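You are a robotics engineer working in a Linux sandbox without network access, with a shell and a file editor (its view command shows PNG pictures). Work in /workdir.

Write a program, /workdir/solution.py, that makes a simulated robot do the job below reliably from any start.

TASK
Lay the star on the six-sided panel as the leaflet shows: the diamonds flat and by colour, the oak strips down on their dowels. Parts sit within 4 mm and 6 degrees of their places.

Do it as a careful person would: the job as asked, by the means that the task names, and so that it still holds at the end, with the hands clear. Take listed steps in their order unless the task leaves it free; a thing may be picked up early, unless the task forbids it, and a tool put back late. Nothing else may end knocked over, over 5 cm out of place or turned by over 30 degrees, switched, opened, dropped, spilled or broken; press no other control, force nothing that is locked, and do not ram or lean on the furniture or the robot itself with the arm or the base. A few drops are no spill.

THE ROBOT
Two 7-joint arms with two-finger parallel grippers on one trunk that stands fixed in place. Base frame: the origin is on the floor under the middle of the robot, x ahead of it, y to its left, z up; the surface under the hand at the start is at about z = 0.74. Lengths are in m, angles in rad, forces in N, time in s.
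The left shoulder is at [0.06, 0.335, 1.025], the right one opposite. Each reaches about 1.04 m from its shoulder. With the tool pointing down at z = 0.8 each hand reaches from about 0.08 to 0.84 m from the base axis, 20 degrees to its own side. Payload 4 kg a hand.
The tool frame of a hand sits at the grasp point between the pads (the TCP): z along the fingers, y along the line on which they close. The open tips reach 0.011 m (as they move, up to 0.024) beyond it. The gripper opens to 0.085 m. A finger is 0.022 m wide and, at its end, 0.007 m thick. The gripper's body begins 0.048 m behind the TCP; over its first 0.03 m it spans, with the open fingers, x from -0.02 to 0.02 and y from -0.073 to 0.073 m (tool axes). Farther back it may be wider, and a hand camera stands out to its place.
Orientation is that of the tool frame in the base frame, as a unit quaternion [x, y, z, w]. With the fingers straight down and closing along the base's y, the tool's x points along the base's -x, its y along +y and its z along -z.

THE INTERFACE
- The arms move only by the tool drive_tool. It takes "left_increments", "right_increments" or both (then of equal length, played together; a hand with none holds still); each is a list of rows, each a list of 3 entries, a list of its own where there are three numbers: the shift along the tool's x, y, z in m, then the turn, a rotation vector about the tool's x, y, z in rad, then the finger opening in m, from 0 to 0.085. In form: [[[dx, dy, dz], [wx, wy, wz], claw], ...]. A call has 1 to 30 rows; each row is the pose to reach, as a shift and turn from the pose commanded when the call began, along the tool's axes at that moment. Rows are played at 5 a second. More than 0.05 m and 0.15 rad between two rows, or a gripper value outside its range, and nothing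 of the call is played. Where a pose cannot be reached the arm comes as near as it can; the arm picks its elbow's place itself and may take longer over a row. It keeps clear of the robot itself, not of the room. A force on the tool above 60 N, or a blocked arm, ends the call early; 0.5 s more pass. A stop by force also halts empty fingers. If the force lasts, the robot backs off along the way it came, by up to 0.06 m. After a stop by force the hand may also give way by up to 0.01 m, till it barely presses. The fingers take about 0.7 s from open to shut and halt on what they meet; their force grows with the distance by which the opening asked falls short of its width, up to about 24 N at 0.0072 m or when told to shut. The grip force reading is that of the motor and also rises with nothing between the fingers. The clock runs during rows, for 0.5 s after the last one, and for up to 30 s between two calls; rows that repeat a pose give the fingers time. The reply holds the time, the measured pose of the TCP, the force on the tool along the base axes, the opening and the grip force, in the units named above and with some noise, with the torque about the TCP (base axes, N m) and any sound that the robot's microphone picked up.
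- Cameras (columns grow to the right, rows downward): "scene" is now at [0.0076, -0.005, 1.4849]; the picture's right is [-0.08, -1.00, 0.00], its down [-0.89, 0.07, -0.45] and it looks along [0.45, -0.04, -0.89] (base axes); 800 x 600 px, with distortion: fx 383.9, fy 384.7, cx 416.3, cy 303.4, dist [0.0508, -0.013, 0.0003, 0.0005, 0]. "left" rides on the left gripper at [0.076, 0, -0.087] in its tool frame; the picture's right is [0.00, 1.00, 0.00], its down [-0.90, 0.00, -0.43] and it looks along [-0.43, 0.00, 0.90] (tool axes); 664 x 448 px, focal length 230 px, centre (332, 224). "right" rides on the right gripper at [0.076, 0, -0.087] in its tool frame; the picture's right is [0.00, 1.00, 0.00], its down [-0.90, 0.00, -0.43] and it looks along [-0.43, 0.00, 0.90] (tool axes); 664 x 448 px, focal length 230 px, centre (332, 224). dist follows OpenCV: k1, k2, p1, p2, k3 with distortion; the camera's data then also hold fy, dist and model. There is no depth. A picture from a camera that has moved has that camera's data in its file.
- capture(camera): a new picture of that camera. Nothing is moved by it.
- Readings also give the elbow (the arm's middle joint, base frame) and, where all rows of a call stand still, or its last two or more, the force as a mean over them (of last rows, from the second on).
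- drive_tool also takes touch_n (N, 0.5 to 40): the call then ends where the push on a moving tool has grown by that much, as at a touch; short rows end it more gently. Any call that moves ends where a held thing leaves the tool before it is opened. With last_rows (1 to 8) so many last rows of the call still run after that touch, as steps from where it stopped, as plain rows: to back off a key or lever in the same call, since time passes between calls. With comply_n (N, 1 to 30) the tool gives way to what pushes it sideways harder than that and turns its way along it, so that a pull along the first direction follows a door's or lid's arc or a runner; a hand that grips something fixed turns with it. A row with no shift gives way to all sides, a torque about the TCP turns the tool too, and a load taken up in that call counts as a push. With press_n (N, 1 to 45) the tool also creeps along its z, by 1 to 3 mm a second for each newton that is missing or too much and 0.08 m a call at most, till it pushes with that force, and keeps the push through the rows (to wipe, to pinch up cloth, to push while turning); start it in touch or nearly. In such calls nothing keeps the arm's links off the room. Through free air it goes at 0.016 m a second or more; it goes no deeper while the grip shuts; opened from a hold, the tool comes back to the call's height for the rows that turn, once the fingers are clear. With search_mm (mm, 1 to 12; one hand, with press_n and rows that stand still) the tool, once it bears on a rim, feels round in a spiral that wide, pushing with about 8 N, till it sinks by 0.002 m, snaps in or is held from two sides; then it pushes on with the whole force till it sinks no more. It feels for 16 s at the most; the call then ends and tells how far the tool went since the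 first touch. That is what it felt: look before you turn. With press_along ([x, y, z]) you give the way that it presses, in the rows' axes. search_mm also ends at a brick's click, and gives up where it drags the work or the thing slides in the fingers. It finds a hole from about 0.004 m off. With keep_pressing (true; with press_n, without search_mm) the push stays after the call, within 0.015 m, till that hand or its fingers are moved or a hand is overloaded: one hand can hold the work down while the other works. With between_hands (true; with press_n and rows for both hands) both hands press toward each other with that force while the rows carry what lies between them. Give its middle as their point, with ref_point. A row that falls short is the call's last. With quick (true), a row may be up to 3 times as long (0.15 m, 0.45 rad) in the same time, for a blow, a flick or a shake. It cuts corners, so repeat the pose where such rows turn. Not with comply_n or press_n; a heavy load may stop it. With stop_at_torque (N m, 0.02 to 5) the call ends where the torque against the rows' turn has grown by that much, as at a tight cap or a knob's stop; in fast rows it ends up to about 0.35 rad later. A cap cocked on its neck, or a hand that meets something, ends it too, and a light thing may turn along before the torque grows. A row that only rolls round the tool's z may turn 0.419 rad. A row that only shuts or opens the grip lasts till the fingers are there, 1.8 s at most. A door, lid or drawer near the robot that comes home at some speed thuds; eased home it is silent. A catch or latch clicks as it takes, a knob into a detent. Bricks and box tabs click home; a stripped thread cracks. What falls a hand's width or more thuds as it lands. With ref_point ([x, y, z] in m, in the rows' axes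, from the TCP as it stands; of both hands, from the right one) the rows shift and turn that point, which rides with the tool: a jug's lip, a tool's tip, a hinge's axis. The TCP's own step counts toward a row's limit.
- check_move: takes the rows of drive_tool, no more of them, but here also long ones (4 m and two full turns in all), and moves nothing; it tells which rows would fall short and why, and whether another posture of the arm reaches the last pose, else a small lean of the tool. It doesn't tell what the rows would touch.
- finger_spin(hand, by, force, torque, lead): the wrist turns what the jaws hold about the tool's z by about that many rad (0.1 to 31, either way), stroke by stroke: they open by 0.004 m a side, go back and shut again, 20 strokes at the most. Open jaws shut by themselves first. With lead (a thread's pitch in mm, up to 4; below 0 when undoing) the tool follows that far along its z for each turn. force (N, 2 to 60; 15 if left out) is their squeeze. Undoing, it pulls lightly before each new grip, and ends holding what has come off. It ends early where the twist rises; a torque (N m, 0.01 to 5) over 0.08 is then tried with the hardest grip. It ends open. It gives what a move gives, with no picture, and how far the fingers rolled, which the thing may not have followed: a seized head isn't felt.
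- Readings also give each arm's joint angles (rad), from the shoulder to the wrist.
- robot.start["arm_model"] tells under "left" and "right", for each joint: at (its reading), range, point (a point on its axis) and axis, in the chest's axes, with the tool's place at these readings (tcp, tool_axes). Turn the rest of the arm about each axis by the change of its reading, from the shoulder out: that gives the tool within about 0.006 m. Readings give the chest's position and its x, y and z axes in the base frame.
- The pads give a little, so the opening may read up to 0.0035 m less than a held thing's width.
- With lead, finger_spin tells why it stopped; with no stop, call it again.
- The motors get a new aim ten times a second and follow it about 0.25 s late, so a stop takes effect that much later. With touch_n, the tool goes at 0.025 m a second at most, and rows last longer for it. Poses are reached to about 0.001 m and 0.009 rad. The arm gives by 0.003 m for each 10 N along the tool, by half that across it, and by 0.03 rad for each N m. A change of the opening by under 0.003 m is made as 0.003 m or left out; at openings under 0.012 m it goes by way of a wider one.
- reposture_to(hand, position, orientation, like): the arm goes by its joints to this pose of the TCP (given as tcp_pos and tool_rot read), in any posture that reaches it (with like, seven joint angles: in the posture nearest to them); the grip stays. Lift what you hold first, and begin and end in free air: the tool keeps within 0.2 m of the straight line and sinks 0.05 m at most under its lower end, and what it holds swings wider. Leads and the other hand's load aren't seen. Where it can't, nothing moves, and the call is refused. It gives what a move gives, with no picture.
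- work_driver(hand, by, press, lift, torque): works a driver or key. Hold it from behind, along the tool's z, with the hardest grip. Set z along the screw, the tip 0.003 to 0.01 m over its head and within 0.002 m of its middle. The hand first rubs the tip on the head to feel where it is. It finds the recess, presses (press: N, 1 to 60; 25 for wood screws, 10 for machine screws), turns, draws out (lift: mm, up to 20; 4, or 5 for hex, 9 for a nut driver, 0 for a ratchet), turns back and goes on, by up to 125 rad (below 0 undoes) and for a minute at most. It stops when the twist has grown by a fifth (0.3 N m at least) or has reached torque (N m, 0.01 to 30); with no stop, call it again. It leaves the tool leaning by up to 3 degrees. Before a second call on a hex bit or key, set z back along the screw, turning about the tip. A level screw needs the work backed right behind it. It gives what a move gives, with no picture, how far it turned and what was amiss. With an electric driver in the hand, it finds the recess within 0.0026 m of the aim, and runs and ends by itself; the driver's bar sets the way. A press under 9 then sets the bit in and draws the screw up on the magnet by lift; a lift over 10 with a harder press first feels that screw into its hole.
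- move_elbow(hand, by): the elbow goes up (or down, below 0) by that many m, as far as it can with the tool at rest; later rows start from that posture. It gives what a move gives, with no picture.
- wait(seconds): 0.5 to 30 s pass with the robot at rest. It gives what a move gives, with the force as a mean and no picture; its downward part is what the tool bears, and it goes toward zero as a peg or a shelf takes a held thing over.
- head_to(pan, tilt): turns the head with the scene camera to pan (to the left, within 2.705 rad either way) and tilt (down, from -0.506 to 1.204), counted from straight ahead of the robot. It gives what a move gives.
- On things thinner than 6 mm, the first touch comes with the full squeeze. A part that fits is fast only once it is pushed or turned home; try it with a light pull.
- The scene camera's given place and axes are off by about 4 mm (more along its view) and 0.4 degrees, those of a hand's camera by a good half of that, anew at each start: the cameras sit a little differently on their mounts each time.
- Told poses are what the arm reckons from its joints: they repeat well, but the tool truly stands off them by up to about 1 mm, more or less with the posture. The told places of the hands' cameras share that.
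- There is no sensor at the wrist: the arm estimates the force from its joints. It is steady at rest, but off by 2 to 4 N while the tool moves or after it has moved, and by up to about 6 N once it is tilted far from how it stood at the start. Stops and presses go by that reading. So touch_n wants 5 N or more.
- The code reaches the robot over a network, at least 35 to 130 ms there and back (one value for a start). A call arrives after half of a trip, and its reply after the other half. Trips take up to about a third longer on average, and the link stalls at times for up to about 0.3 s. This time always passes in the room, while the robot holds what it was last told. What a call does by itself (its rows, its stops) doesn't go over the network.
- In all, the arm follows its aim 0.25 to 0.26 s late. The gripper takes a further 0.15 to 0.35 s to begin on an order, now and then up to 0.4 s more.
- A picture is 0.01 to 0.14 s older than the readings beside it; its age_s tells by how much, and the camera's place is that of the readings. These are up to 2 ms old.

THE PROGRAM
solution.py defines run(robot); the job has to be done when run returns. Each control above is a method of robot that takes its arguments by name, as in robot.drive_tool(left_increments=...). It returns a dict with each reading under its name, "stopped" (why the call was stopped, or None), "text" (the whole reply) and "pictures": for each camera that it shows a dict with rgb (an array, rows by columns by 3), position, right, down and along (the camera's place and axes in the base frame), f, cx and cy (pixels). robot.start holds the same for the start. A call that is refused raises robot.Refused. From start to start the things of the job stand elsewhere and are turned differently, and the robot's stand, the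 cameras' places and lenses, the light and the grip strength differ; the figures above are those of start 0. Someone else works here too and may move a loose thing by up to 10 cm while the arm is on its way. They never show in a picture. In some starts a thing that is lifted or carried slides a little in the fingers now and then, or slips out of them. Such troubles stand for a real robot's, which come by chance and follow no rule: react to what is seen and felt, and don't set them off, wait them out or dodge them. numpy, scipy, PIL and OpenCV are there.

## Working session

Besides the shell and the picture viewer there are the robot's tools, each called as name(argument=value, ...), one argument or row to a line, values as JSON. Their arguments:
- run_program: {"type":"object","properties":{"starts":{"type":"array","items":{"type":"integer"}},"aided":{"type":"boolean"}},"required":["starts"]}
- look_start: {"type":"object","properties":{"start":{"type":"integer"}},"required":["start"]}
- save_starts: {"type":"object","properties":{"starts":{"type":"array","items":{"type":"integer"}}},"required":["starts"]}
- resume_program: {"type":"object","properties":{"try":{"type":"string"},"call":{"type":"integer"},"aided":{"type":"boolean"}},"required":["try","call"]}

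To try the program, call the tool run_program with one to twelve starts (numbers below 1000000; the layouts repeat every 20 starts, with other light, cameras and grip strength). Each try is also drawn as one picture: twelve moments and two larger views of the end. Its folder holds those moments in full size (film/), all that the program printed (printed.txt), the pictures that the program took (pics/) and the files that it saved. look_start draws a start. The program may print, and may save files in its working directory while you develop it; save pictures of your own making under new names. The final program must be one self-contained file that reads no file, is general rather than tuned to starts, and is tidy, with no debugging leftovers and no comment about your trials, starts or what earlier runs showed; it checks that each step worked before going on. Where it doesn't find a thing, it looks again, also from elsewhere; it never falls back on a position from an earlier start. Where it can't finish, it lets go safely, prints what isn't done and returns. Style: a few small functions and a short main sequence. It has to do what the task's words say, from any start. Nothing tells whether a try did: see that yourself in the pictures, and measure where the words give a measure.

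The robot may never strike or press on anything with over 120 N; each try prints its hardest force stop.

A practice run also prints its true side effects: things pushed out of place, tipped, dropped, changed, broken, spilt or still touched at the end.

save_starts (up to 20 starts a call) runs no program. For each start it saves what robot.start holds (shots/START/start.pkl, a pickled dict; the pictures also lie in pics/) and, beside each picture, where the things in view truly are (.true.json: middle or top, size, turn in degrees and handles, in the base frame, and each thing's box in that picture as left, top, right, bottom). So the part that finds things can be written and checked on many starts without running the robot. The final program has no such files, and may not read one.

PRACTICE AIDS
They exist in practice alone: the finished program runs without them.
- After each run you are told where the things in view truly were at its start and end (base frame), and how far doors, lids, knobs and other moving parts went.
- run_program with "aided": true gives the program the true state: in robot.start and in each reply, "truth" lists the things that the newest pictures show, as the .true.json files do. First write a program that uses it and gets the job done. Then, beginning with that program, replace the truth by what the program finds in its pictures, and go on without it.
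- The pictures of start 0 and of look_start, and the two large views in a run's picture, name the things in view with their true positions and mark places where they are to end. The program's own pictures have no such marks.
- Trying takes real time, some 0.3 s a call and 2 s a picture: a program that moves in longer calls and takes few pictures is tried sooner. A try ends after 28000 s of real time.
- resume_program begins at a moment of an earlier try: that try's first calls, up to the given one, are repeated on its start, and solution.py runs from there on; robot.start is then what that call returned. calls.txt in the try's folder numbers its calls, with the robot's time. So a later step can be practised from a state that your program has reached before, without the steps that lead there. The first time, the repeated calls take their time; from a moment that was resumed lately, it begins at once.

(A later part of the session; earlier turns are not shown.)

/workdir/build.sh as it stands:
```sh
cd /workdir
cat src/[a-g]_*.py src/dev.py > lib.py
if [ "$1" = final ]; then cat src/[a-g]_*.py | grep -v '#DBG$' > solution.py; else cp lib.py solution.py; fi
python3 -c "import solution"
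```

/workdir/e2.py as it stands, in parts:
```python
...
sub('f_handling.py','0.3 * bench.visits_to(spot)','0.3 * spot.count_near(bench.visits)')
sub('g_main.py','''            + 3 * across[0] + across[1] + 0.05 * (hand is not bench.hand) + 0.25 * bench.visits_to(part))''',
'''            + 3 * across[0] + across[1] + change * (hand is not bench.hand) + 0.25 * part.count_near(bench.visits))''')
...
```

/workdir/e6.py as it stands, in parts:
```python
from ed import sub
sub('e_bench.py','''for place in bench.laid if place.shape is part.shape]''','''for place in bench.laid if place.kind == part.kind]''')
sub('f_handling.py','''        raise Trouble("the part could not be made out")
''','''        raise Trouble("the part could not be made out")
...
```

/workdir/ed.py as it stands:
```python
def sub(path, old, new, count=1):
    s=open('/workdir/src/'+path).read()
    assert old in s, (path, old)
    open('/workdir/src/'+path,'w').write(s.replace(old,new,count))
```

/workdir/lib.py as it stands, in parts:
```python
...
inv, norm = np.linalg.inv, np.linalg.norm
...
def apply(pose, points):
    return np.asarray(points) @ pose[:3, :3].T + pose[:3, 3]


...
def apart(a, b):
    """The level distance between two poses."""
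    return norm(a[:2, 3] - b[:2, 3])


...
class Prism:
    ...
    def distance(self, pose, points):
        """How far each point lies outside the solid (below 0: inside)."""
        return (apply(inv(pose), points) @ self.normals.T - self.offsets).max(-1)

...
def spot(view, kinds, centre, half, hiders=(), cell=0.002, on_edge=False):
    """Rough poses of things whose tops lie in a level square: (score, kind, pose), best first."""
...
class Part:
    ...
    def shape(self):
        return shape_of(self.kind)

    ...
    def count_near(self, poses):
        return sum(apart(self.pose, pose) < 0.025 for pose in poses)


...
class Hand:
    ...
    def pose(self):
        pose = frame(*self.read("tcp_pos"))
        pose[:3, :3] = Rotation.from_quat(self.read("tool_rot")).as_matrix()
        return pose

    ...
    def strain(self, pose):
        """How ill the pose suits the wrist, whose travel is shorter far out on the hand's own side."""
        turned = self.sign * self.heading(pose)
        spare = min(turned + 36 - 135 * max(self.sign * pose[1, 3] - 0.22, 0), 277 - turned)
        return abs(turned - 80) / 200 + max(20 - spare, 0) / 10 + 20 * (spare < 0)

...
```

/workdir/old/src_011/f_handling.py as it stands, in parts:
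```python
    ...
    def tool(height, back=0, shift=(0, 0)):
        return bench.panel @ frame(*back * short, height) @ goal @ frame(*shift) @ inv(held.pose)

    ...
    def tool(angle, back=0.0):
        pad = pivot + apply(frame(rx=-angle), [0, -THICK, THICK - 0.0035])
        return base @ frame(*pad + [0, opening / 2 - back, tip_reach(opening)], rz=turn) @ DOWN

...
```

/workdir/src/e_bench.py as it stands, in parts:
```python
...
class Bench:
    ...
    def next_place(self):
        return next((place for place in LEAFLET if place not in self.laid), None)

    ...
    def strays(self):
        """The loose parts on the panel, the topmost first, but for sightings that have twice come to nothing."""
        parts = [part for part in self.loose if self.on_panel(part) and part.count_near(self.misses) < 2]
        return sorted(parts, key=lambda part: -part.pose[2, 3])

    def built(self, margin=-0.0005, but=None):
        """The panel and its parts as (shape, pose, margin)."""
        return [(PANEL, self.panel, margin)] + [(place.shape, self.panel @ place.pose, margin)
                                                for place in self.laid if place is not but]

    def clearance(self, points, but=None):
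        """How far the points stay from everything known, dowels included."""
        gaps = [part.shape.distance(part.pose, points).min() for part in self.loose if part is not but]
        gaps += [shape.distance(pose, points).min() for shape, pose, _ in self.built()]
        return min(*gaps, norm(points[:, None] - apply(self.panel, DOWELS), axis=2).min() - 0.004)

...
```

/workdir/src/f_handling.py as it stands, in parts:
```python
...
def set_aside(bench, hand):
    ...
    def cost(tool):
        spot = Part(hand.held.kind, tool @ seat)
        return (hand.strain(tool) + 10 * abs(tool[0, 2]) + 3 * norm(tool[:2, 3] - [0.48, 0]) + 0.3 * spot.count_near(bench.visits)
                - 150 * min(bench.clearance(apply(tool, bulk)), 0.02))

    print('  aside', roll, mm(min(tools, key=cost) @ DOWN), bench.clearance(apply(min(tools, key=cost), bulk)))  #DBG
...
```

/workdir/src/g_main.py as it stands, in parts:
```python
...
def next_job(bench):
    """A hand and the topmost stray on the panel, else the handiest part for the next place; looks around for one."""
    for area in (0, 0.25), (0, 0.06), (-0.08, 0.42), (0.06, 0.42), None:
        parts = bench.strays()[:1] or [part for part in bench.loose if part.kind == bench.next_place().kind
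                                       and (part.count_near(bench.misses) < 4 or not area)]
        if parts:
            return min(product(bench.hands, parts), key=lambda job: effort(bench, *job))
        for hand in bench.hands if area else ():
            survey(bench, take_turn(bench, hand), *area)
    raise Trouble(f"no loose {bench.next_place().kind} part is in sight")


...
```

View /workdir/pics/s.png

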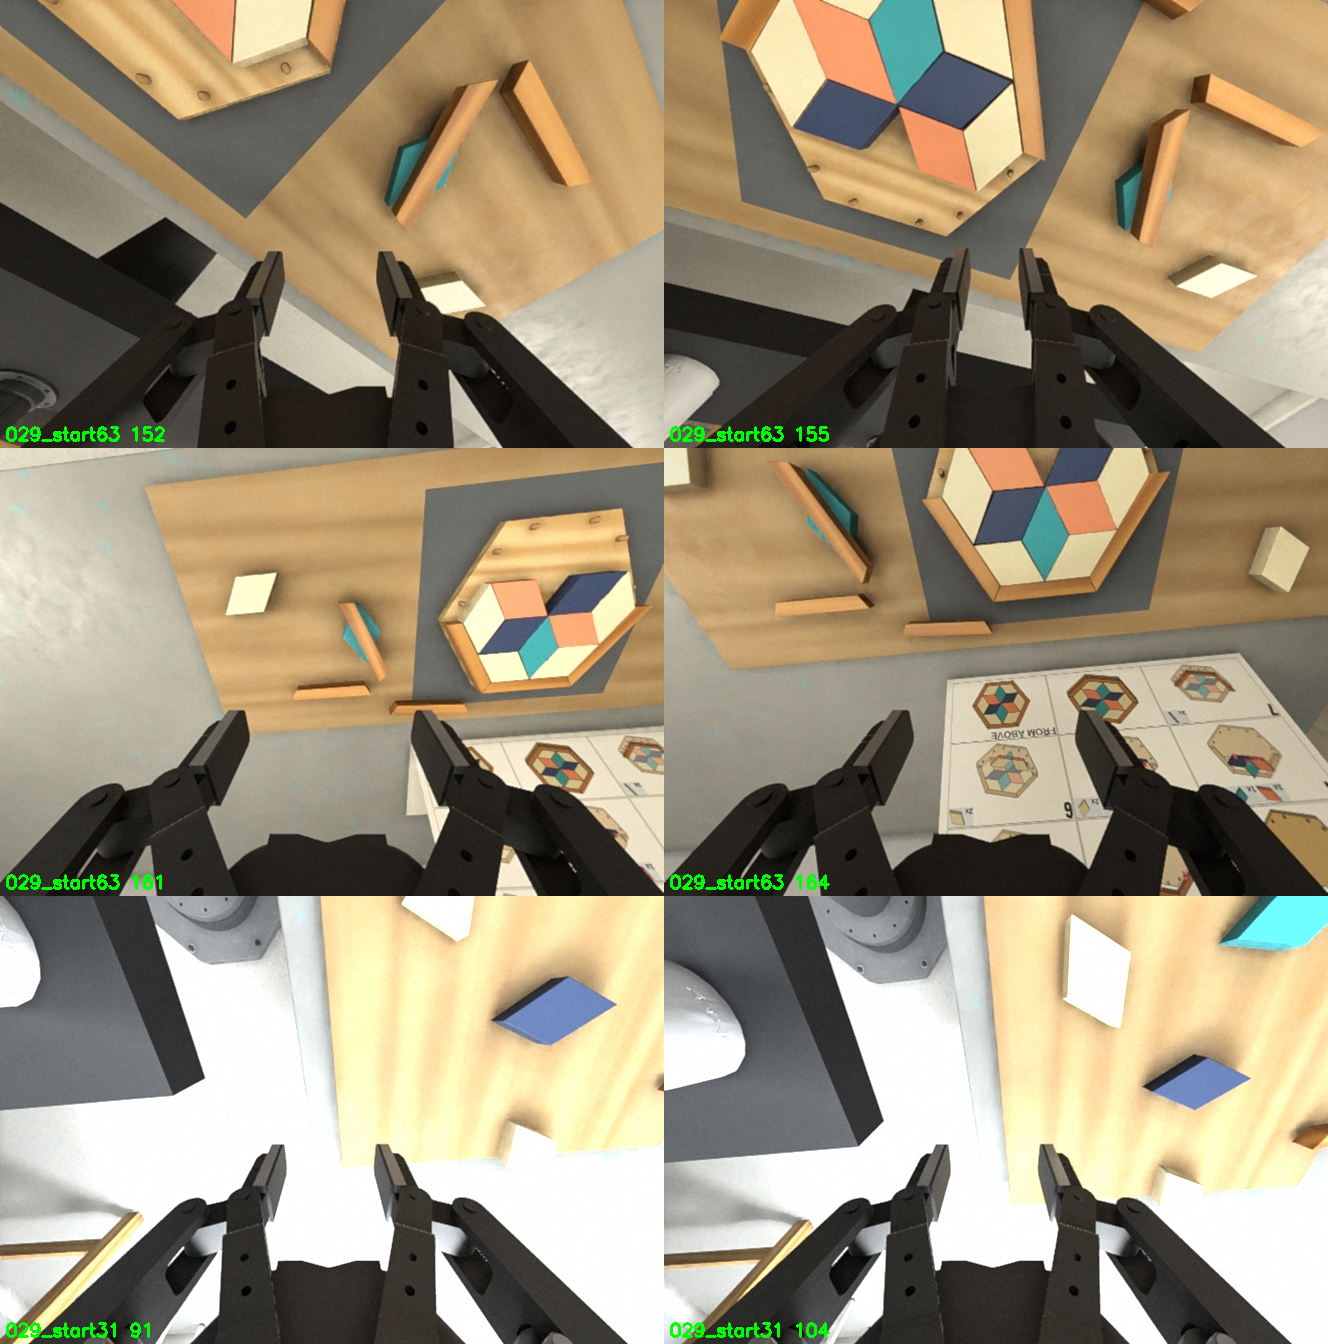

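```bash
cd /workdir && python3 - <<'E'
from ed import sub
sub('e_bench.py','''    def built(self,''','''    def clutter(self):
        """At every third setback, the parts of other kinds that lie on or against what the hands have gone for."""
        if self.setbacks % 3 or not self.setbacks or not self.visits:
            return []
        sought = [pose[:3, 3] for pose in self.visits[-self.setbacks:]]
        return [part for part in self.loose
                if part.kind != self.next_place().kind and part.shape.distance(part.pose, sought).min() < 0.025]

    def built(self,''')
sub('g_main.py','''    """A hand and the topmost stray on the panel, else the handiest part for the next place; looks around for one."""
    for area in (0, 0.25), (0, 0.06), (-0.08, 0.42), (0.06, 0.42), None:
        parts = bench.strays()[:1] or [part for part in bench.loose if part.kind == bench.next_place().kind
                                       and (part.count_near(bench.misses) < 4 or not area)]
        if parts:
''','''    """A hand and a part that is in the way, else the handiest part for the next place; looks around for one."""
    kind = bench.next_place().kind
    for area in (0, 0.25), (0, 0.06), (-0.08, 0.42), (0.06, 0.42), None:
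        wanted = [part for part in bench.loose if part.kind == kind and (part.count_near(bench.misses) < 4 or not area)]
        parts = bench.strays()[:1] or bench.clutter() or wanted
        if parts:
''')
sub('g_main.py','''f"no loose {bench.next_place().kind} part''','''f"no loose {kind} part''')
sub('f_handling.py','''        return (hand.strain(tool) + 10 * abs(tool[0, 2]) + 3 * norm(tool[:2, 3] - [0.48, 0]) + 0.3 * spot.count_near(bench.visits)
                - 150 * min(bench.clearance(apply(tool, bulk)), 0.02))
''','''        awkward = hand.strain(tool) + 10 * abs(tool[0, 2]) + 3 * norm(tool[:2, 3] - [0.48, 0])
        unsure = 0.3 * spot.count_near(bench.visits) + 2 * any(apart(spot.pose, miss) < 0.09 for miss in bench.misses)
        return awkward + unsure - 150 * min(bench.clearance(apply(tool, bulk)), 0.02)
''')
E
sh build.sh; cat exp1.py; grep -n "1337\|1341" runs/029_start63/calls.txt | head; grep -c ROUND runs/029_start63/log.txt; grep -n ROUND runs/029_start63/log.txt | awk -F: '{print NR-1, $0}' | grep "t 1337" | cut -c1-100
```

```text
def restore(robot, run, k):
    st = pickle.load(open(f'/workdir/runs/{run}/bench.pkl', 'rb'))[k]
    bench = Bench(robot)
    bench.home, bench.panel = st['home'], st['panel']
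    bench.laid = [LEAFLET[i] for i in st['laid']]
    bench.pressed = [LEAFLET[i] for i in st['tried']]
    bench.loose = [Part(*p) for p in st['loose']]
    for h, (m, g) in zip(bench.hands, st['cams']):
        h.mount, h.grey, h.ready = m, g, True
        h.opening = float(np.clip(h.read('width'), 0, 0.085))
    bench.hand = bench.hands[st['side'] == 'right']
    return bench
642:642 1337.1 s drive_tool
643:643 1337.2 s capture
644:644 1341.0 s drive_tool
645:645 1341.1 s capture
1337:1337 3647.9 s drive_tool
1341:1341 3662.8 s drive_tool
55
29 724:ROUND place 12 teal laid 12 loose 8 missing [] t 1337.1 cpu 263 [ 0.51  0.96 -0.25  0.85  0.2
```

```bash
cd /workdir && cat build.sh && wc -l src/*.py && cat exp1.py && cat src/g_main.py
```

```text
cd /workdir
cat src/[a-g]_*.py src/dev.py > lib.py
if [ "$1" = final ]; then cat src/[a-g]_*.py | grep -v '#DBG$' > solution.py; else cp lib.py solution.py; fi
python3 -c "import solution"
  128 src/a_geom.py
  150 src/b_vision.py
  113 src/c_parts.py
   91 src/d_hand.py
   25 src/dev.py
  290 src/e_bench.py
  246 src/f_handling.py
  107 src/g_main.py
 1150 total

def restore(robot, run, k):
    st = pickle.load(open(f'/workdir/runs/{run}/bench.pkl', 'rb'))[k]
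    bench = Bench(robot)
    bench.home, bench.panel = st['home'], st['panel']
    bench.laid = [LEAFLET[i] for i in st['laid']]
    bench.pressed = [LEAFLET[i] for i in st['tried']]
    bench.loose = [Part(*p) for p in st['loose']]
    for h, (m, g) in zip(bench.hands, st['cams']):
        h.mount, h.grey, h.ready = m, g, True
        h.opening = float(np.clip(h.read('width'), 0, 0.085))
    bench.hand = bench.hands[st['side'] == 'right']
    return bench


# ---------------------------------------------------------------- the job

def effort(bench, hand, part):
    """How ill it suits this hand to fetch the part and to lay it in the next place."""
    place = bench.panel @ bench.next_place().pose
    fetch, put = (frame(*pose[:2, 3], bench.home[2, 3] + 0.06) @ DOWN for pose in (part.pose, place))
    across = [max(hand.sign * (bench.home - pose)[1, 3], 0) for pose in (fetch, put)]
    change = -0.4 if bench.setbacks % 4 == 3 else 0.05    # after repeated setbacks the other hand and its camera get a turn
    return (norm(fetch[:3, 3] - hand.shoulder) + 0.1 * norm(hand.lean(fetch)) + 2 * hand.lean(put).any()
            + 3 * across[0] + across[1] + change * (hand is not bench.hand) + 0.25 * part.count_near(bench.visits))


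def next_job(bench):
    """A hand and a part that is in the way, else the handiest part for the next place; looks around for one."""
    kind = bench.next_place().kind
    for area in (0, 0.25), (0, 0.06), (-0.08, 0.42), (0.06, 0.42), None:
        wanted = [part for part in bench.loose if part.kind == kind and (part.count_near(bench.misses) < 4 or not area)]
        parts = bench.strays()[:1] or bench.clutter() or wanted
        if parts:
            return min(product(bench.hands, parts), key=lambda job: effort(bench, *job))
        for hand in bench.hands if area else ():
            survey(bench, take_turn(bench, hand), *area)
    raise Trouble(f"no loose {kind} part is in sight")


def nudge_home(bench, hand, part):
    """Slides a part that lies flat and close to a place of its own into it; False if there is no such place."""
    pose = inv(bench.panel) @ part.pose
    for place in [*bench.pressed, bench.next_place()]:
        sideways, upwards = misfit(place, pose)
        if place.kind == part.kind and sideways < (0.006 if part.kind == "oak" else 0.016) and upwards < 0.0065:
            drag(bench, hand, part, bench.panel @ min(place.twins, key=lambda twin: norm(twin - pose)))
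            press_down(bench, hand, place)
            return True
    return False


def handle(bench, hand, part):
    """Does with one loose part what it needs next: a nudge, more room, or picking up and, if it is ready, its place."""
    bench.visits.append(part.pose)
    part, place = inspect(bench, take_turn(bench, hand), part), bench.next_place()
    if nudge_home(bench, hand, part):
        return
    if part.kind == "oak" and part.roll and not bench.on_panel(part) and part.count_near(bench.visits) < 5:
        bench.visits += [part.pose] * 5    # turning it over takes room, so any other strip comes first
        return
    if not straddle(bench, hand, part):
        make_room(bench, hand, part)
        return
    take(bench, hand, part)
    if part.kind == place.kind and tilt_of(part.pose) <= LEVEL and not bench.strays():
        lay(bench, hand, place)


def free_hand(bench, hand):
    """Sets aside a part that is still held; one that has slipped out is noted where it fell."""
    if hand.held:
        hand.grip(0.0)
        if hand.holds():
            set_aside(bench, hand)
        else:
            bench.loose.append(Part(hand.held.kind, frame(*hand.pose[:2, 3], bench.home[2, 3] - 0.004)))
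            hand.held, bench.misses = None, []


def advance(bench):
    """Checks what has been done so far and takes the next step; True once all is in place."""
    free_hand(bench, bench.hand)
    for hand in bench.hands:
        if hand.cramped:
            unwind(bench, hand)
    for hand in bench.hands:
        if not hand.ready:
            find_panel(bench)
            calibrate(bench, take_turn(bench, hand))
            survey(bench, hand)
    review(bench, bench.hand)
    if bench.next_place() is None:
        return True
    log_round(bench)  #DBG
    handle(bench, *next_job(bench))
    return False


def finish(bench):
    """Lets go, takes the hands away and tells what is left undone."""
    for hand in bench.hands:
        with suppress(Trouble, bench.robot.Refused):
            if hand.held:
                put_down(bench, hand)
            park(bench, hand)
    undone = Counter(place.kind for place in LEAFLET if place not in bench.laid)
    print(f"Not laid: {dict(undone)}" if undone else "The star is laid.")


def run(robot):
    bench = Bench(robot)
    while bench.setbacks < 25:
        bench.setbacks += 1
        try:
            if advance(bench):
                break
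        except (Trouble, robot.Refused) as trouble:
            print(f"Looking again: {trouble}")
    finish(bench)
```

```bash
cd /workdir && cat src/e_bench.py src/f_handling.py
```

```text
# ---------------------------------------------------------------- the work place

def strip_at(angle):
    return Part("oak", frame(rz=angle) @ frame(0.0913, 0, THICK / 2, rz=-90))


def star_at(kind, angle):
    return Part(kind, frame(rz=angle) @ frame(0.0415, 0, THICK / 2, rz=-30))


def cream_at(angle):
    return Part("cream", frame(rz=angle) @ frame(0.0719, 0, THICK / 2, rz=60))


# The leaflet's steps 2 to 7, in the panel's frame; angles count to the left from the far side.
LEAFLET = [
    strip_at(0), strip_at(60), strip_at(-60),
    cream_at(30), cream_at(-30),
    star_at("teal", 0), star_at("orange", 60), star_at("blue", -60),
    cream_at(90), cream_at(-90), star_at("blue", 120), star_at("orange", -120), star_at("teal", 180),
    cream_at(150), cream_at(-150),
    strip_at(120), strip_at(-120), strip_at(180),
]
KIT = Counter(place.kind for place in LEAFLET)
DOWELS = np.array([apply(place.pose, [x, 0, -0.003]) for place in LEAFLET if place.kind == "oak" for x in (-0.03, 0.03)])


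class Bench:
    """The hands, and what is known of the panel, the parts laid on it and the loose ones."""

    def __init__(self, robot):
        self.robot = robot
        self.hands = [Hand(robot, "left"), Hand(robot, "right")]
        self.hand = self.hands[0]                       # the one at work
        self.home = self.panel = frame(0.55, 0, 0.76)   # the work area, until the panel is seen
        self.pressed = []                               # places of the leaflet where a part was felt to be down
        self.laid = []                                  # those of them where it was then seen to sit well
        self.loose = []
        self.visits = []                                # where the hands have gone for a part; what is still there waits
        self.misses = []                                # where they found none
        self.best, self.setbacks = -1, 0                # the most parts laid so far, and the rounds since

    def next_place(self):
        return next((place for place in LEAFLET if place not in self.laid), None)

    def missing(self):
        """The kinds of which a part is unaccounted for."""
        return list(KIT - Counter(part.kind for part in [*self.laid, *self.loose]))

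    def on_panel(self, part):
        return apart(part.pose, self.panel) < 0.13

    def strays(self):
        """The loose parts on the panel, the topmost first, but for sightings that have twice come to nothing."""
        parts = [part for part in self.loose if self.on_panel(part) and part.count_near(self.misses) < 2]
        return sorted(parts, key=lambda part: -part.pose[2, 3])

    def clutter(self):
        """At every third setback, the parts of other kinds that lie on or against what the hands have gone for."""
        if self.setbacks % 3 or not self.setbacks or not self.visits:
            return []
        sought = [pose[:3, 3] for pose in self.visits[-self.setbacks:]]
        return [part for part in self.loose
                if part.kind != self.next_place().kind and part.shape.distance(part.pose, sought).min() < 0.025]

    def built(self, margin=-0.0005, but=None):
        """The panel and its parts as (shape, pose, margin)."""
        return [(PANEL, self.panel, margin)] + [(place.shape, self.panel @ place.pose, margin)
                                                for place in self.laid if place is not but]

    def clearance(self, points, but=None):
        """How far the points stay from everything known, dowels included."""
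        gaps = [part.shape.distance(part.pose, points).min() for part in self.loose if part is not but]
        gaps += [shape.distance(pose, points).min() for shape, pose, _ in self.built()]
        return min(*gaps, norm(points[:, None] - apply(self.panel, DOWELS), axis=2).min() - 0.004)

    def above(self, x, y, height, heading):
        """A tool pose pointing down, counted from where the panel first lay."""
        return frame(*self.home[:3, 3] + [x, y, height], rz=heading) @ DOWN


def travel(bench, hand, goal):
    """Up, across and down, turning only upright and well clear of the leaflet."""
    def passing(pose, back):
        pose = levelled(pose @ DOWN) @ DOWN if back else pose.copy()
        pose[2, 3] = max(pose[2, 3], bench.home[2, 3] + 0.067)
        pose[0, 3] = min(pose[0, 3], bench.home[0, 3] + 0.1) if back else pose[0, 3]
        return pose

    turning = abs(hand.heading(goal) - hand.heading(hand.pose)) > 25
    stops = [hand.pose]
    for pose in passing(hand.pose, False), passing(hand.pose, turning), passing(goal, turning), passing(goal, False):
        if norm(pose - stops[-1]) > 0.003 and norm(pose - goal) > 0.003:
            stops.append(pose)
    if not hand.move(*stops[1:], goal, step=0.03 if hand.held else 0.045, dwell=3):
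        hand.cramped = not hand.reply["stopped"]
        raise Trouble(hand.reply["stopped"] or "the hand did not arrive")


def unwind(bench, hand):
    """Takes the hand into free air and has the arm go into its working posture."""
    free = frame(0.42, hand.sign * 0.36, 1.05)
    with suppress(Trouble):
        travel(bench, hand, free @ frame(rz=hand.heading(hand.pose)) @ DOWN)
    hand.cramped = False
    turn = Rotation.from_matrix((frame(rz=hand.sign * 60) @ DOWN)[:3, :3])
    hand.reply = bench.robot.reposture_to(hand=hand.side, position=free[:3, 3].tolist(),
                                          orientation=turn.as_quat().tolist(), like=POSTURE)
    print('unwound', hand.side, hand.reply['time_s'], mm(hand.pose @ DOWN), hand.read('joint angles'), hand.read('elbow'))  #DBG


def withdraw(hand):
    """Draws the fingers straight back from whatever they were at, and brings the tool upright."""
    back = hand.pose @ frame(z=-0.02)
    hand.move(back, levelled(frame(z=0.02) @ back @ DOWN) @ DOWN, step=0.015)


def park(bench, hand):
    rest = bench.above(-0.05, hand.sign * 0.42, 0.22, hand.sign * 60)
    if norm(hand.pose - rest) > 0.1:
        travel(bench, hand, rest)


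def take_turn(bench, hand):
    for other in bench.hands:
        if other is not hand:
            park(bench, other)
    bench.hand = hand
    return hand


def look_from(bench, hand, stops):
    """A view from each of these tool poses, the nearest first."""
    views = []
    for stop in sorted(stops, key=lambda pose: apart(pose, hand.pose)):
        travel(bench, hand, stop)
        views.append(hand.look())
    return views


# ---------------------------------------------------------------- finding the panel and the parts

def sight_panel(view, centre, half):
    """The rough pose of the panel, or None."""
    found = spot(view, ["panel"], centre, half, cell=0.003)
    print('panel score', found and found[0][0])  #DBG
    return found[0][2] if found and found[0][0] > 0.45 else None


def find_panel(bench):
    """Looks for the bare panel with the head, both hands out of the way."""
    for hand in bench.hands:
        park(bench, hand)
    for pan in 0.0, 0.45, -0.45:
        bench.robot.head_to(pan=pan, tilt=1.05)
        pose = sight_panel(View(bench.robot.capture(camera="scene")["pictures"]["scene"]), bench.home[:3, 3], 0.4)
        if pose is not None:
            bench.home = bench.panel = pose
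            return
    raise Trouble("the panel is not in sight")


def calibrate(bench, hand):
    """Learns the panel's height by touch and, from three sides of it, where the camera really sits and its grey."""
    views, guess = [], bench.panel.copy()
    hand.opening = 0.0
    for heading in hand.sign * np.array([210, 100, -10]):
        over = frame(*bench.panel[:3, 3], rz=heading)
        if len(views) == 1:
            travel(bench, hand, over @ frame(z=0.045) @ DOWN)
            if hand.move(hand.pose @ frame(z=0.035), step=0.0015, touch_n=6):
                raise Trouble("the panel was not felt")
            guess[2, 3] = hand.pose[2, 3] - tip_reach(0)
        views += look_from(bench, hand, [over @ frame(0.04, 0, 0.11) @ DOWN])
    sights = [(view, PANEL, lambda x, told=view.told: inv(told @ frame(*x[6:])) @ guess @ frame(*x[:6]), ())
              for view in views]
    x, fits = fit_edges(sights, [0.01, 0.01, 1e-5, 0.03, 0.03, 3] + [0.004] * 3 + [0.4] * 3, (20, 12, 8, 4, 2, 2))
    print('calibrated', hand.side, mm(guess @ frame(*x[:6])), mm(frame(*x[6:])), fits.mean())  #DBG
    if fits.sum() <= 0.75 * len(fits):
        raise Trouble("the panel's outline was not clear")
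    bench.home = bench.panel = guess @ frame(*x[:6])
    mat = apply(bench.panel, PANEL.rim * [1.17, 1.17, 1])
    grey = np.median(np.concatenate([view.colours(mat, bench.built()) for view in views]), axis=0)
    hand.mount, hand.grey, hand.ready = frame(*x[6:]), grey / grey[1], True
    print('grey', grey)  #DBG


def track_panel(bench, views):
    """Refits the panel, with the strips on it, searching more widely if it has moved."""
    pieces = [Part("panel", np.eye(4))] + [place for place in bench.laid if place.kind == "oak"]
    hiders, start = bench.built(-0.0015), bench.panel
    for wide in range(3):
        if wide == 2:
            start = sight_panel(views[0], bench.panel[:3, 3], 0.25)
            if start is None:
                break
        level = frame(*start[:2, 3], bench.home[2, 3], rz=yaw_of(start))
        sights = [(view, piece.shape, lambda x, seen=inv(view.pose) @ level, at=piece.pose: seen @ frame(*x) @ at, hiders)
                  for view in views for piece in pieces]
        spread = [0.008, 0.008, 0.0006, 0.1, 0.1, 3] if wide else [0.002, 0.002, 0.0006, 0.1, 0.1, 0.7]
        x, fits = fit_edges(sights, spread, (20, 12, 8, 4, 2.5, 2) if wide else (5, 3, 2, 2))
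        print('  panel', mm(level @ frame(*x)), len(fits), round(fits.sum() / max(len(fits), 1), 2))  #DBG
        if fits.sum() > max(30, 0.4 * len(fits)):
            bench.panel = level @ frame(*x)
            return
    raise Trouble("the panel is not where it was")


def enter(bench, view, spotted):
    """Enters spotted parts among the loose ones, leaving out echoes and laid parts, and returns them."""
    eye = view.pose[:3, 3]

    def overlap(a, b):
        in_line = b.shape.hides(b.pose, eye, 2 * a.pose[None, :3, 3] - eye, 0.003)[0]
        return a.kind == b.kind and (apart(a.pose, b.pose) < 0.03 or in_line)

    def is_low(part):
        return part.pose[2, 3] < bench.home[2, 3]

    def is_laid(part):
        laid = [Part(place.kind, bench.panel @ place.pose) for place in bench.laid
                if place.kind == part.kind and not is_low(part)]
        return any(overlap(part, other) if part.roll else apart(part.pose, other.pose) < 0.02
                   and abs(part.pose[:3, 0] @ other.pose[:3, 0]) > 0.95 for other in laid)

    fresh = []
    for score, kind, pose in sorted(spotted, key=lambda item: -item[0]):
        part = Part(kind, pose)
        same = next((other for other in fresh if overlap(part, other) and not (is_low(part) and is_laid(other))), None)
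        if same and score > 0.22:
            same.echoes += (pose,)
        elif score > 0.27:
            fresh.append(part)
            print('   spot', kind, round(float(score), 2), mm(fresh[-1].upright)[[0, 1, 2, 5]], 'EDGE' * bool(fresh[-1].roll)) if not is_laid(fresh[-1]) and not any(overlap(fresh[-1], o) for o in bench.loose) else 0  #DBG
    fresh = [part for part in fresh if not is_laid(part)]
    bench.loose = fresh + [old for old in bench.loose if not any(overlap(old, part) for part in fresh)]
    return fresh


def note_parts(bench, view, centre, half, sought=()):
    """Notes the parts that this view shows on the board or on edge and, of the kinds sought or missing, on the panel."""
    covered = [(PANEL, bench.panel @ frame(z=0.012), 0), *bench.built(0.001)]
    standing = spot(view, sorted(KIT.keys() - {"oak"}), [*centre, bench.home[2, 3] + 0.029], half, on_edge=True)
    spotted = [(score - 0.18, kind, pose) for score, kind, pose in standing]
    spotted += spot(view, KIT, [*centre, bench.home[2, 3] + 0.002], half, covered)
    enter(bench, view, spotted)
    kinds = sorted({*sought, *bench.missing()})
    raised = [item for rise in (0.014, 0.023, 0.032) for item in spot(view, kinds, bench.panel[:3, 3] + [0, 0, rise], 0.17)]
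    return enter(bench, view, spotted + [item for item in raised if apart(item[2], bench.panel) < 0.14])


def survey(bench, hand, x=0.0, y=0.25):
    """Looks over the hand's side of the table from two places."""
    for ahead in 0.09, -0.04:
        travel(bench, hand, bench.above(x + ahead + 0.04, hand.sign * y, 0.2, hand.sign * 5))
        note_parts(bench, hand.look(), bench.home[:2, 3] + [x + ahead - 0.03, hand.sign * y], 0.26)


def misfit(place, pose):
    """How far a part's worst corner is from its place on the panel: sideways, and in height."""
    offs = min((apply(pose, place.shape.corners) - apply(twin, place.shape.corners) for twin in place.twins), key=norm)
    return norm(offs[:, :2], axis=1).max(), abs(offs[:, 2]).max()


def sits_well(bench, views, place):
    """Whether the views show a part of the right kind lying flat in this place."""
    hiders, spread = bench.built(but=place), np.array([0.002, 0.002, 0.002, 1.5, 1.5, 2])
    shifts = (0, 0), (0.007, 0), (-0.007, 0), (0, 0.006), (0, -0.006)
    pose = best_fit(views, place.shape, [bench.panel @ place.pose @ frame(*shift) for shift in shifts], spread, hiders)[0]
    sideways, upwards = misfit(place, inv(bench.panel) @ pose)
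    print('  placed', LEAFLET.index(place), place.kind, mm(inv(bench.panel @ place.pose) @ pose), np.array([sideways, upwards]) * 1e3, end='')  #DBG
    return shows(views, Part(place.kind, pose), hiders) and sideways < 0.0036 and upwards < 0.0065


def review(bench, hand):
    """Looks at the panel from two sides and notes which places are well filled; anything else on it is loose."""
    withdraw(hand)
    hand.opening = 0.085
    over = frame(*bench.panel[:3, 3], rz=hand.sign * np.clip(hand.sign * hand.heading(hand.pose), 0, 240))
    views = look_from(bench, hand, [over @ frame(0.035, side, 0.13) @ DOWN for side in (-0.055, 0.055)])
    track_panel(bench, views)
    bench.loose = [part for part in bench.loose if not bench.on_panel(part)]
    bench.laid = bench.pressed
    bench.laid = [place for place in bench.pressed if sits_well(bench, views, place)]
    if len(bench.laid) > bench.best:
        bench.best, bench.setbacks = len(bench.laid), 0
    if bench.setbacks or bench.missing():
        note_parts(bench, views[bench.setbacks % 2], bench.panel[:2, 3], 0.24, KIT if bench.setbacks else ())


# ---------------------------------------------------------------- picking up

GRIP_DEPTH = 0.007      # fingers take a part by its upper half, so that they can stay above its neighbours
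PLAY = 0.011            # how much wider than the part they open
LEVEL = 5               # a part that is tilted more is first laid flat on the board
HOVER = 0.034           # a carried part's height over the panel


def fingertips(width):
    return np.concatenate([finger.points for finger in fingers(width)[:4]])


def choose_grasp(bench, hand, part):
    """The tool pose across the part that best suits the fingers, the camera and the arm, and the fingers' room."""
    place, tips, options = bench.next_place(), fingertips(part.width + PLAY), []
    dice = np.random.default_rng(bench.setbacks)    # after repeated setbacks, other ways get their chance
    angles, shifts = ((0, 180), (0, 0.015, -0.015)) if part.width == THICK else ((0, 60, 180, -120), (0, 0.008, -0.008))
    depth = 0.012 if part.height == BROAD else GRIP_DEPTH - 0.001 * bool(part.roll)
    for angle, shift in product(angles, shifts):
        hold = frame(rz=angle) @ frame(shift, 0, part.height / 2 - depth + tip_reach(part.width)) @ DOWN
        square = levelled(part.upright, 30) @ hold
        lean = norm(hand.lean(square))
        grasp = hand.reachable(square) @ frame(z=0.004 * ramp(lean, 4, 16))    # a slanting grip goes deeper
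        room = bench.clearance(apply(grasp, tips), part)
        camera_ahead = apply(grasp, CAMERA_PLACE)[0] - bench.home[0, 3]
        cost = 1e3 * max(0.003 - room, 0) + 50 * abs(shift) + 40 * max(camera_ahead - 0.17, 0)
        cost += 0.2 * lean + hand.strain(grasp)
        if part.kind == place.kind and not part.roll:
            cost += min(hand.strain(bench.panel @ twin @ hold) for twin in place.twins)
        options.append((cost + dice.uniform(0, 1.5) * (bench.setbacks > 1), grasp, room))
    print('  grasp', np.array(min(o[0] for o in options)), hand.heading(min(options, key=lambda o: o[0])[1]).round(), min(options, key=lambda o: o[0])[2].round(4), mm(inv(part.upright) @ min(options, key=lambda o: o[0])[1] @ DOWN))  #DBG
    return min(options, key=lambda option: option[0])[1:]


def find_again(bench, view, part):
    """The part as this view shows it; right where it was seen before, a faint likeness will do."""
    fresh = note_parts(bench, view, part.pose[:2, 3], 0.17, [part.kind] if bench.on_panel(part) else [])
    near = [other for other in fresh if other.kind == part.kind and apart(other.pose, part.pose) < 0.06]
    faint = spot(view, [part.kind], part.pose[:3, 3] + [0, 0, THICK / 2], 0.08, bench.built(0.001))
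    print('   faint', [round(float(s[0]), 2) for s in faint]) if not near else 0  #DBG
    near = near or [Part(kind, pose) for _, kind, pose in faint if apart(pose, part.pose) < 0.02]
    if not near:
        raise Trouble("the part is not where it was")
    return min(near, key=lambda other: apart(other.pose, part.pose))


def inspect(bench, hand, part):
    """Finds the part afresh and measures it from two sides, ending with the open fingers over it."""
    heading = hand.heading(choose_grasp(bench, hand, part)[0])
    sides = [frame(*part.pose[:3, 3], rz=heading) @ frame(0.03, aside, 0.105) @ DOWN for aside in (-0.085, 0.085)]
    hand.opening = part.width + PLAY
    bench.loose.remove(part)
    bench.misses.append(part.pose)
    views = look_from(bench, hand, [min(sides, key=lambda pose: abs(pose[0, 3] - 0.36))])
    found = find_again(bench, views[0], part)
    views += look_from(bench, hand, [choose_grasp(bench, hand, found)[0] @ frame(z=-0.048)])
    pose = measure(views, found, bench.built())
    if pose is None:
        raise Trouble("the part could not be made out")
    core = apply(pose, found.shape.rim * [0.5, 0.3, 0])
    if any(shape.distance(where, core).min() < 0 for shape, where, _ in bench.built()):
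        raise Trouble("what was seen belongs to the panel or to a laid part")
    found.pose = pose
    bench.loose = [found, *(other for other in bench.loose if other is not found)]
    bench.misses.pop()
    if tilt_of(found.upright) < 3:
        found.pose = levelled(found.upright) @ frame(rx=-found.roll)
    elif tilt_of(found.upright) > LEVEL and found.kind == "oak":
        found.pose = found.upright    # which face is up is judged once it has been laid flat
    return found


def straddle(bench, hand, part):
    """Lowers the open fingers round the part; False if they have no room there or meet something."""
    grasp, room = choose_grasp(bench, hand, part)
    if room < -0.001:
        return False
    hand.opening = part.width + PLAY
    travel(bench, hand, grasp @ frame(z=-0.035))
    hand.move(grasp, step=0.004, touch_n=8)
    print('  straddle', mm(inv(grasp) @ hand.pose))  #DBG
    return (inv(hand.pose) @ part.pose)[2, 3] - part.height / 2 < tip_reach(part.width) - 0.0045


def take(bench, hand, part):
    """Shuts the fingers on the part, which then lies square between the pads."""
    hand.grip(0.0)
    excess = hand.read("width") - part.width
    print('  gripped', hand.read('width'))  #DBG
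    if not -0.004 < excess < 0.007:
        hand.grip(part.width + PLAY)
        raise Trouble("the fingers missed the part")
    bench.loose.remove(part)
    seat = inv(hand.pose) @ part.pose
    face = max(part.shape.normals @ seat[:3, :3].T, key=lambda normal: normal[1])
    seat[:3, :3], seat[1, 3] = Rotation.align_vectors([0, 1, 0], face)[0].as_matrix() @ seat[:3, :3], 0
    hand.held = Part(part.kind, seat)
    if excess > 0.001:
        raise Trouble("the part is held askew")


def check_hold(hand, views):
    """Measures how the part now sits between the pads; it counts as turned only where that fits clearly better."""
    held, trials = hand.held, []
    middle, eye = frame(*held.pose[:3, 3]), inv(views[0].pose) @ views[0].tool
    for x, z, pitch in (0, 0, 0), (0.006, 0, 0), (-0.006, 0, 0), (0, 0.004, 0), (0, 0, 1), (0, 0, 10), (0, 0, -10):
        def seat(change, start=middle @ frame(x, 0, z, ry=pitch)):
            return start @ frame(*change) @ inv(middle) @ held.pose

        sights = [(view, held.shape, lambda change: eye @ seat(change), ()) for view in views]
        change, fits = fit_edges(sights, [0.004, 0.0005, 0.0015, 0.2, 5 if pitch else 0.2, 0.4], (7, 4, 2.5, 2))
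        trials.append((merit(fits) - 0.08 * len(fits) * bool(pitch), seat(change)))
    pose = max(trials, key=lambda trial: trial[0])[1]
    print('  hold', mm(inv(middle) @ pose @ inv(held.pose) @ middle), 'z', round(held.pose[2, 3] * 1e3, 1), np.array([t[0] for t in trials]), hand.read('width'), end='')  #DBG
    if not hand.holds() or not has_edges(views[-1:], Part(held.kind, hand.pose @ pose)):
        raise Trouble("the part does not sit in the fingers as it should")
    print()  #DBG
    held.pose = pose
    for view in views:
        view.hiders.append((held.shape, view.tool @ pose, 0.001))


# ---------------------------------------------------------------- putting down

def release(hand):
    """Lets go, and returns the part as it was left."""
    part = Part(hand.held.kind, hand.pose @ hand.held.pose)
    hand.grip(min(hand.read("width") + 0.007, 0.085))
    hand.held = None
    return part


def aim(bench, hand, place):
    """Looks past the held part from both sides, and returns the tool pose that seats it in its place."""
    def seating():
        tool = min((bench.panel @ twin @ inv(hand.held.pose) for twin in place.twins), key=hand.strain)
        lowest = apply(inv(bench.panel) @ tool, fingertips(place.width))[:, 2].min()
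        if tilt_of(tool @ DOWN) > 12 or lowest < 0.004:
            raise Trouble("the part needs a better grip")
        if norm(hand.lean(frame(z=0.02) @ tool)) > 0:
            raise Trouble("the place is out of this hand's reach")
        return tool

    views = look_from(bench, hand, [frame(z=HOVER) @ seating() @ frame(y=aside) for aside in (-0.025, 0.025)])
    check_hold(hand, views)
    track_panel(bench, views)
    return seating()


def lower(bench, hand, place, seated):
    """Brings the part down a little short of its place, slides it home and feels for the way in; True once it is in."""
    outward = 0.003 * place.pose[:3, 1] if place.kind == "oak" else [-0.004, 0, 0]
    short = frame(*bench.panel[:3, :3] @ outward)
    tips = apply(seated, fingertips(place.width))
    entry = frame(z=max(DOWEL_HEIGHT, bench.panel[2, 3] + THICK - tips[:, 2].min()) + 0.003) @ seated
    allowed = 0.012 if bench.clearance(tips) < 0.001 else 0.003    # the fingers may come to rest on the neighbours
    hand.move(frame(z=0.024) @ short @ seated, step=0.005, dwell=2)
    if not hand.move(short @ entry, entry, step=0.002, touch_n=8):
        print('  blocked', mm(inv(seated) @ hand.pose))  #DBG
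        return False
    around = [apply(frame(rz=angle), [0.0016, 0, 0]) for angle in (90, 270, 30, 210, 150, 330) if place.kind == "oak"]
    for shift in [(0, 0, 0), *around]:
        hand.move(entry @ frame(*shift), step=0.004, dwell=3)
        hand.move(frame(z=-0.002) @ seated @ frame(*shift), step=0.0015, touch_n=8)
        print('  down', np.array(shift[:2]) * 1e3, mm(inv(seated) @ hand.pose), 'entry', round((entry - seated)[2, 3] * 1e3, 1), allowed)  #DBG
        if hand.pose[2, 3] - seated[2, 3] < allowed:
            return hand.holds()
    return False


def press_down(bench, hand, place):
    """Presses on the part at this place with the shut fingers, and notes whether it is right down."""
    over = frame(*apply(bench.panel @ place.pose, [0, 0, THICK / 2 + tip_reach(0)]), rz=hand.heading(hand.pose)) @ DOWN
    hand.move(over @ frame(z=-0.02), step=0.01)
    hand.grip(0.0)
    hand.move(over @ frame(z=0.003), step=0.003, touch_n=6)
    hand.move(hand.pose, dwell=4, press_n=12)
    print('  pressed', round((hand.pose[2, 3] - over[2, 3]) * 1e3, 2))  #DBG
    bench.pressed = [other for other in bench.pressed if other is not place]
    if abs(hand.pose[2, 3] - over[2, 3]) > 0.003:
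        raise Trouble("the part is not down")
    bench.pressed.append(place)


def lay(bench, hand, place):
    if not any(lower(bench, hand, place, aim(bench, hand, place)) for _ in range(2)):
        bench.misses.clear()    # something may be in the way after all
        raise Trouble("the part would not go down")
    hand.move(hand.pose @ frame(z=-0.001))
    release(hand)
    press_down(bench, hand, place)


def drag(bench, hand, part, goal):
    """Slides a part towards a level pose with the fingertips pressed on its top."""
    start = levelled(part.upright)
    over = min((start @ frame(z=part.height / 2 + tip_reach(0.02), rz=turn) @ DOWN for turn in (90, -90)), key=hand.strain)
    way = (goal - start)[:2, 3]
    way *= 1 + 0.0015 / (norm(way) + 0.0005)    # the fingers give a little before the part follows
    hand.opening = 0.02 * (part.kind != "oak")
    travel(bench, hand, over @ frame(z=-0.025))
    if hand.move(over @ frame(z=0.01), step=0.002, touch_n=6):
        raise Trouble("the part was not felt")
    print('  drag', way * 1e3, yaw_of(inv(start) @ goal))  #DBG
    hand.move(frame(*way) @ hand.pose @ frame(rz=-yaw_of(inv(start) @ goal)), step=0.002, press_n=6)
    part.pose = frame(*way) @ part.pose


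def make_room(bench, hand, part):
    """Drags a part away from its known neighbours; where that leaves a choice, another way each time."""
    edges, dice = apply(part.pose, part.shape.points), np.random.default_rng(len(bench.visits))
    upper = edges[edges[:, 2] > part.pose[2, 3]]
    shifts = [frame(rz=angle) @ frame(-0.018, rz=-angle) for angle in range(0, 360, 30)]
    shift = max(shifts, key=lambda s: min(bench.clearance(apply(s, upper), part), 0.02) + dice.uniform(0, 0.003))
    withdraw(hand)
    drag(bench, hand, part, shift @ levelled(part.upright))


def put_down(bench, hand):
    """Lowers whatever the hand holds until it rests, and lets go."""
    lowest = bench.home[2, 3] - 0.025 - (hand.pose @ hand.held.pose)[2, 3]
    hand.move(frame(z=lowest) @ hand.pose, step=0.003, touch_n=6)
    bench.loose.append(release(hand))


def set_aside(bench, hand):
    """Lays the held part on a roomy spot of the board. One that stood on edge or lay on its back is set down
    tipped past its balance, so that it falls a quarter turn towards its underside."""
    roll = Part(hand.held.kind, DOWN @ hand.held.pose).roll
    seat = hand.held.pose @ frame(rx=roll)
    tipped = frame(rz=yaw_of(DOWN @ seat), z=-0.004) @ frame(rx=np.clip(roll, -51.5, 51.5))
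    tools = [bench.above(x, hand.sign * y, 0, hand.sign * heading) @ DOWN @ tipped @ inv(seat)
             for x in np.arange(-0.09, 0.1, 0.02) for y in np.arange(0.2, 0.37, 0.02) for heading in (10, 90, 180)]
    bulk = np.r_[apply(seat, hand.held.shape.points * [1, 2, 1]), fingertips(hand.held.width), PALM.points]

    def cost(tool):
        spot = Part(hand.held.kind, tool @ seat)
        awkward = hand.strain(tool) + 10 * abs(tool[0, 2]) + 3 * norm(tool[:2, 3] - [0.48, 0])
        unsure = 0.3 * spot.count_near(bench.visits) + 2 * any(apart(spot.pose, miss) < 0.09 for miss in bench.misses)
        return awkward + unsure - 150 * min(bench.clearance(apply(tool, bulk)), 0.02)

    print('  aside', roll, mm(min(tools, key=cost) @ DOWN), bench.clearance(apply(min(tools, key=cost), bulk)))  #DBG
    travel(bench, hand, frame(z=0.03) @ min(tools, key=cost))
    put_down(bench, hand)
```

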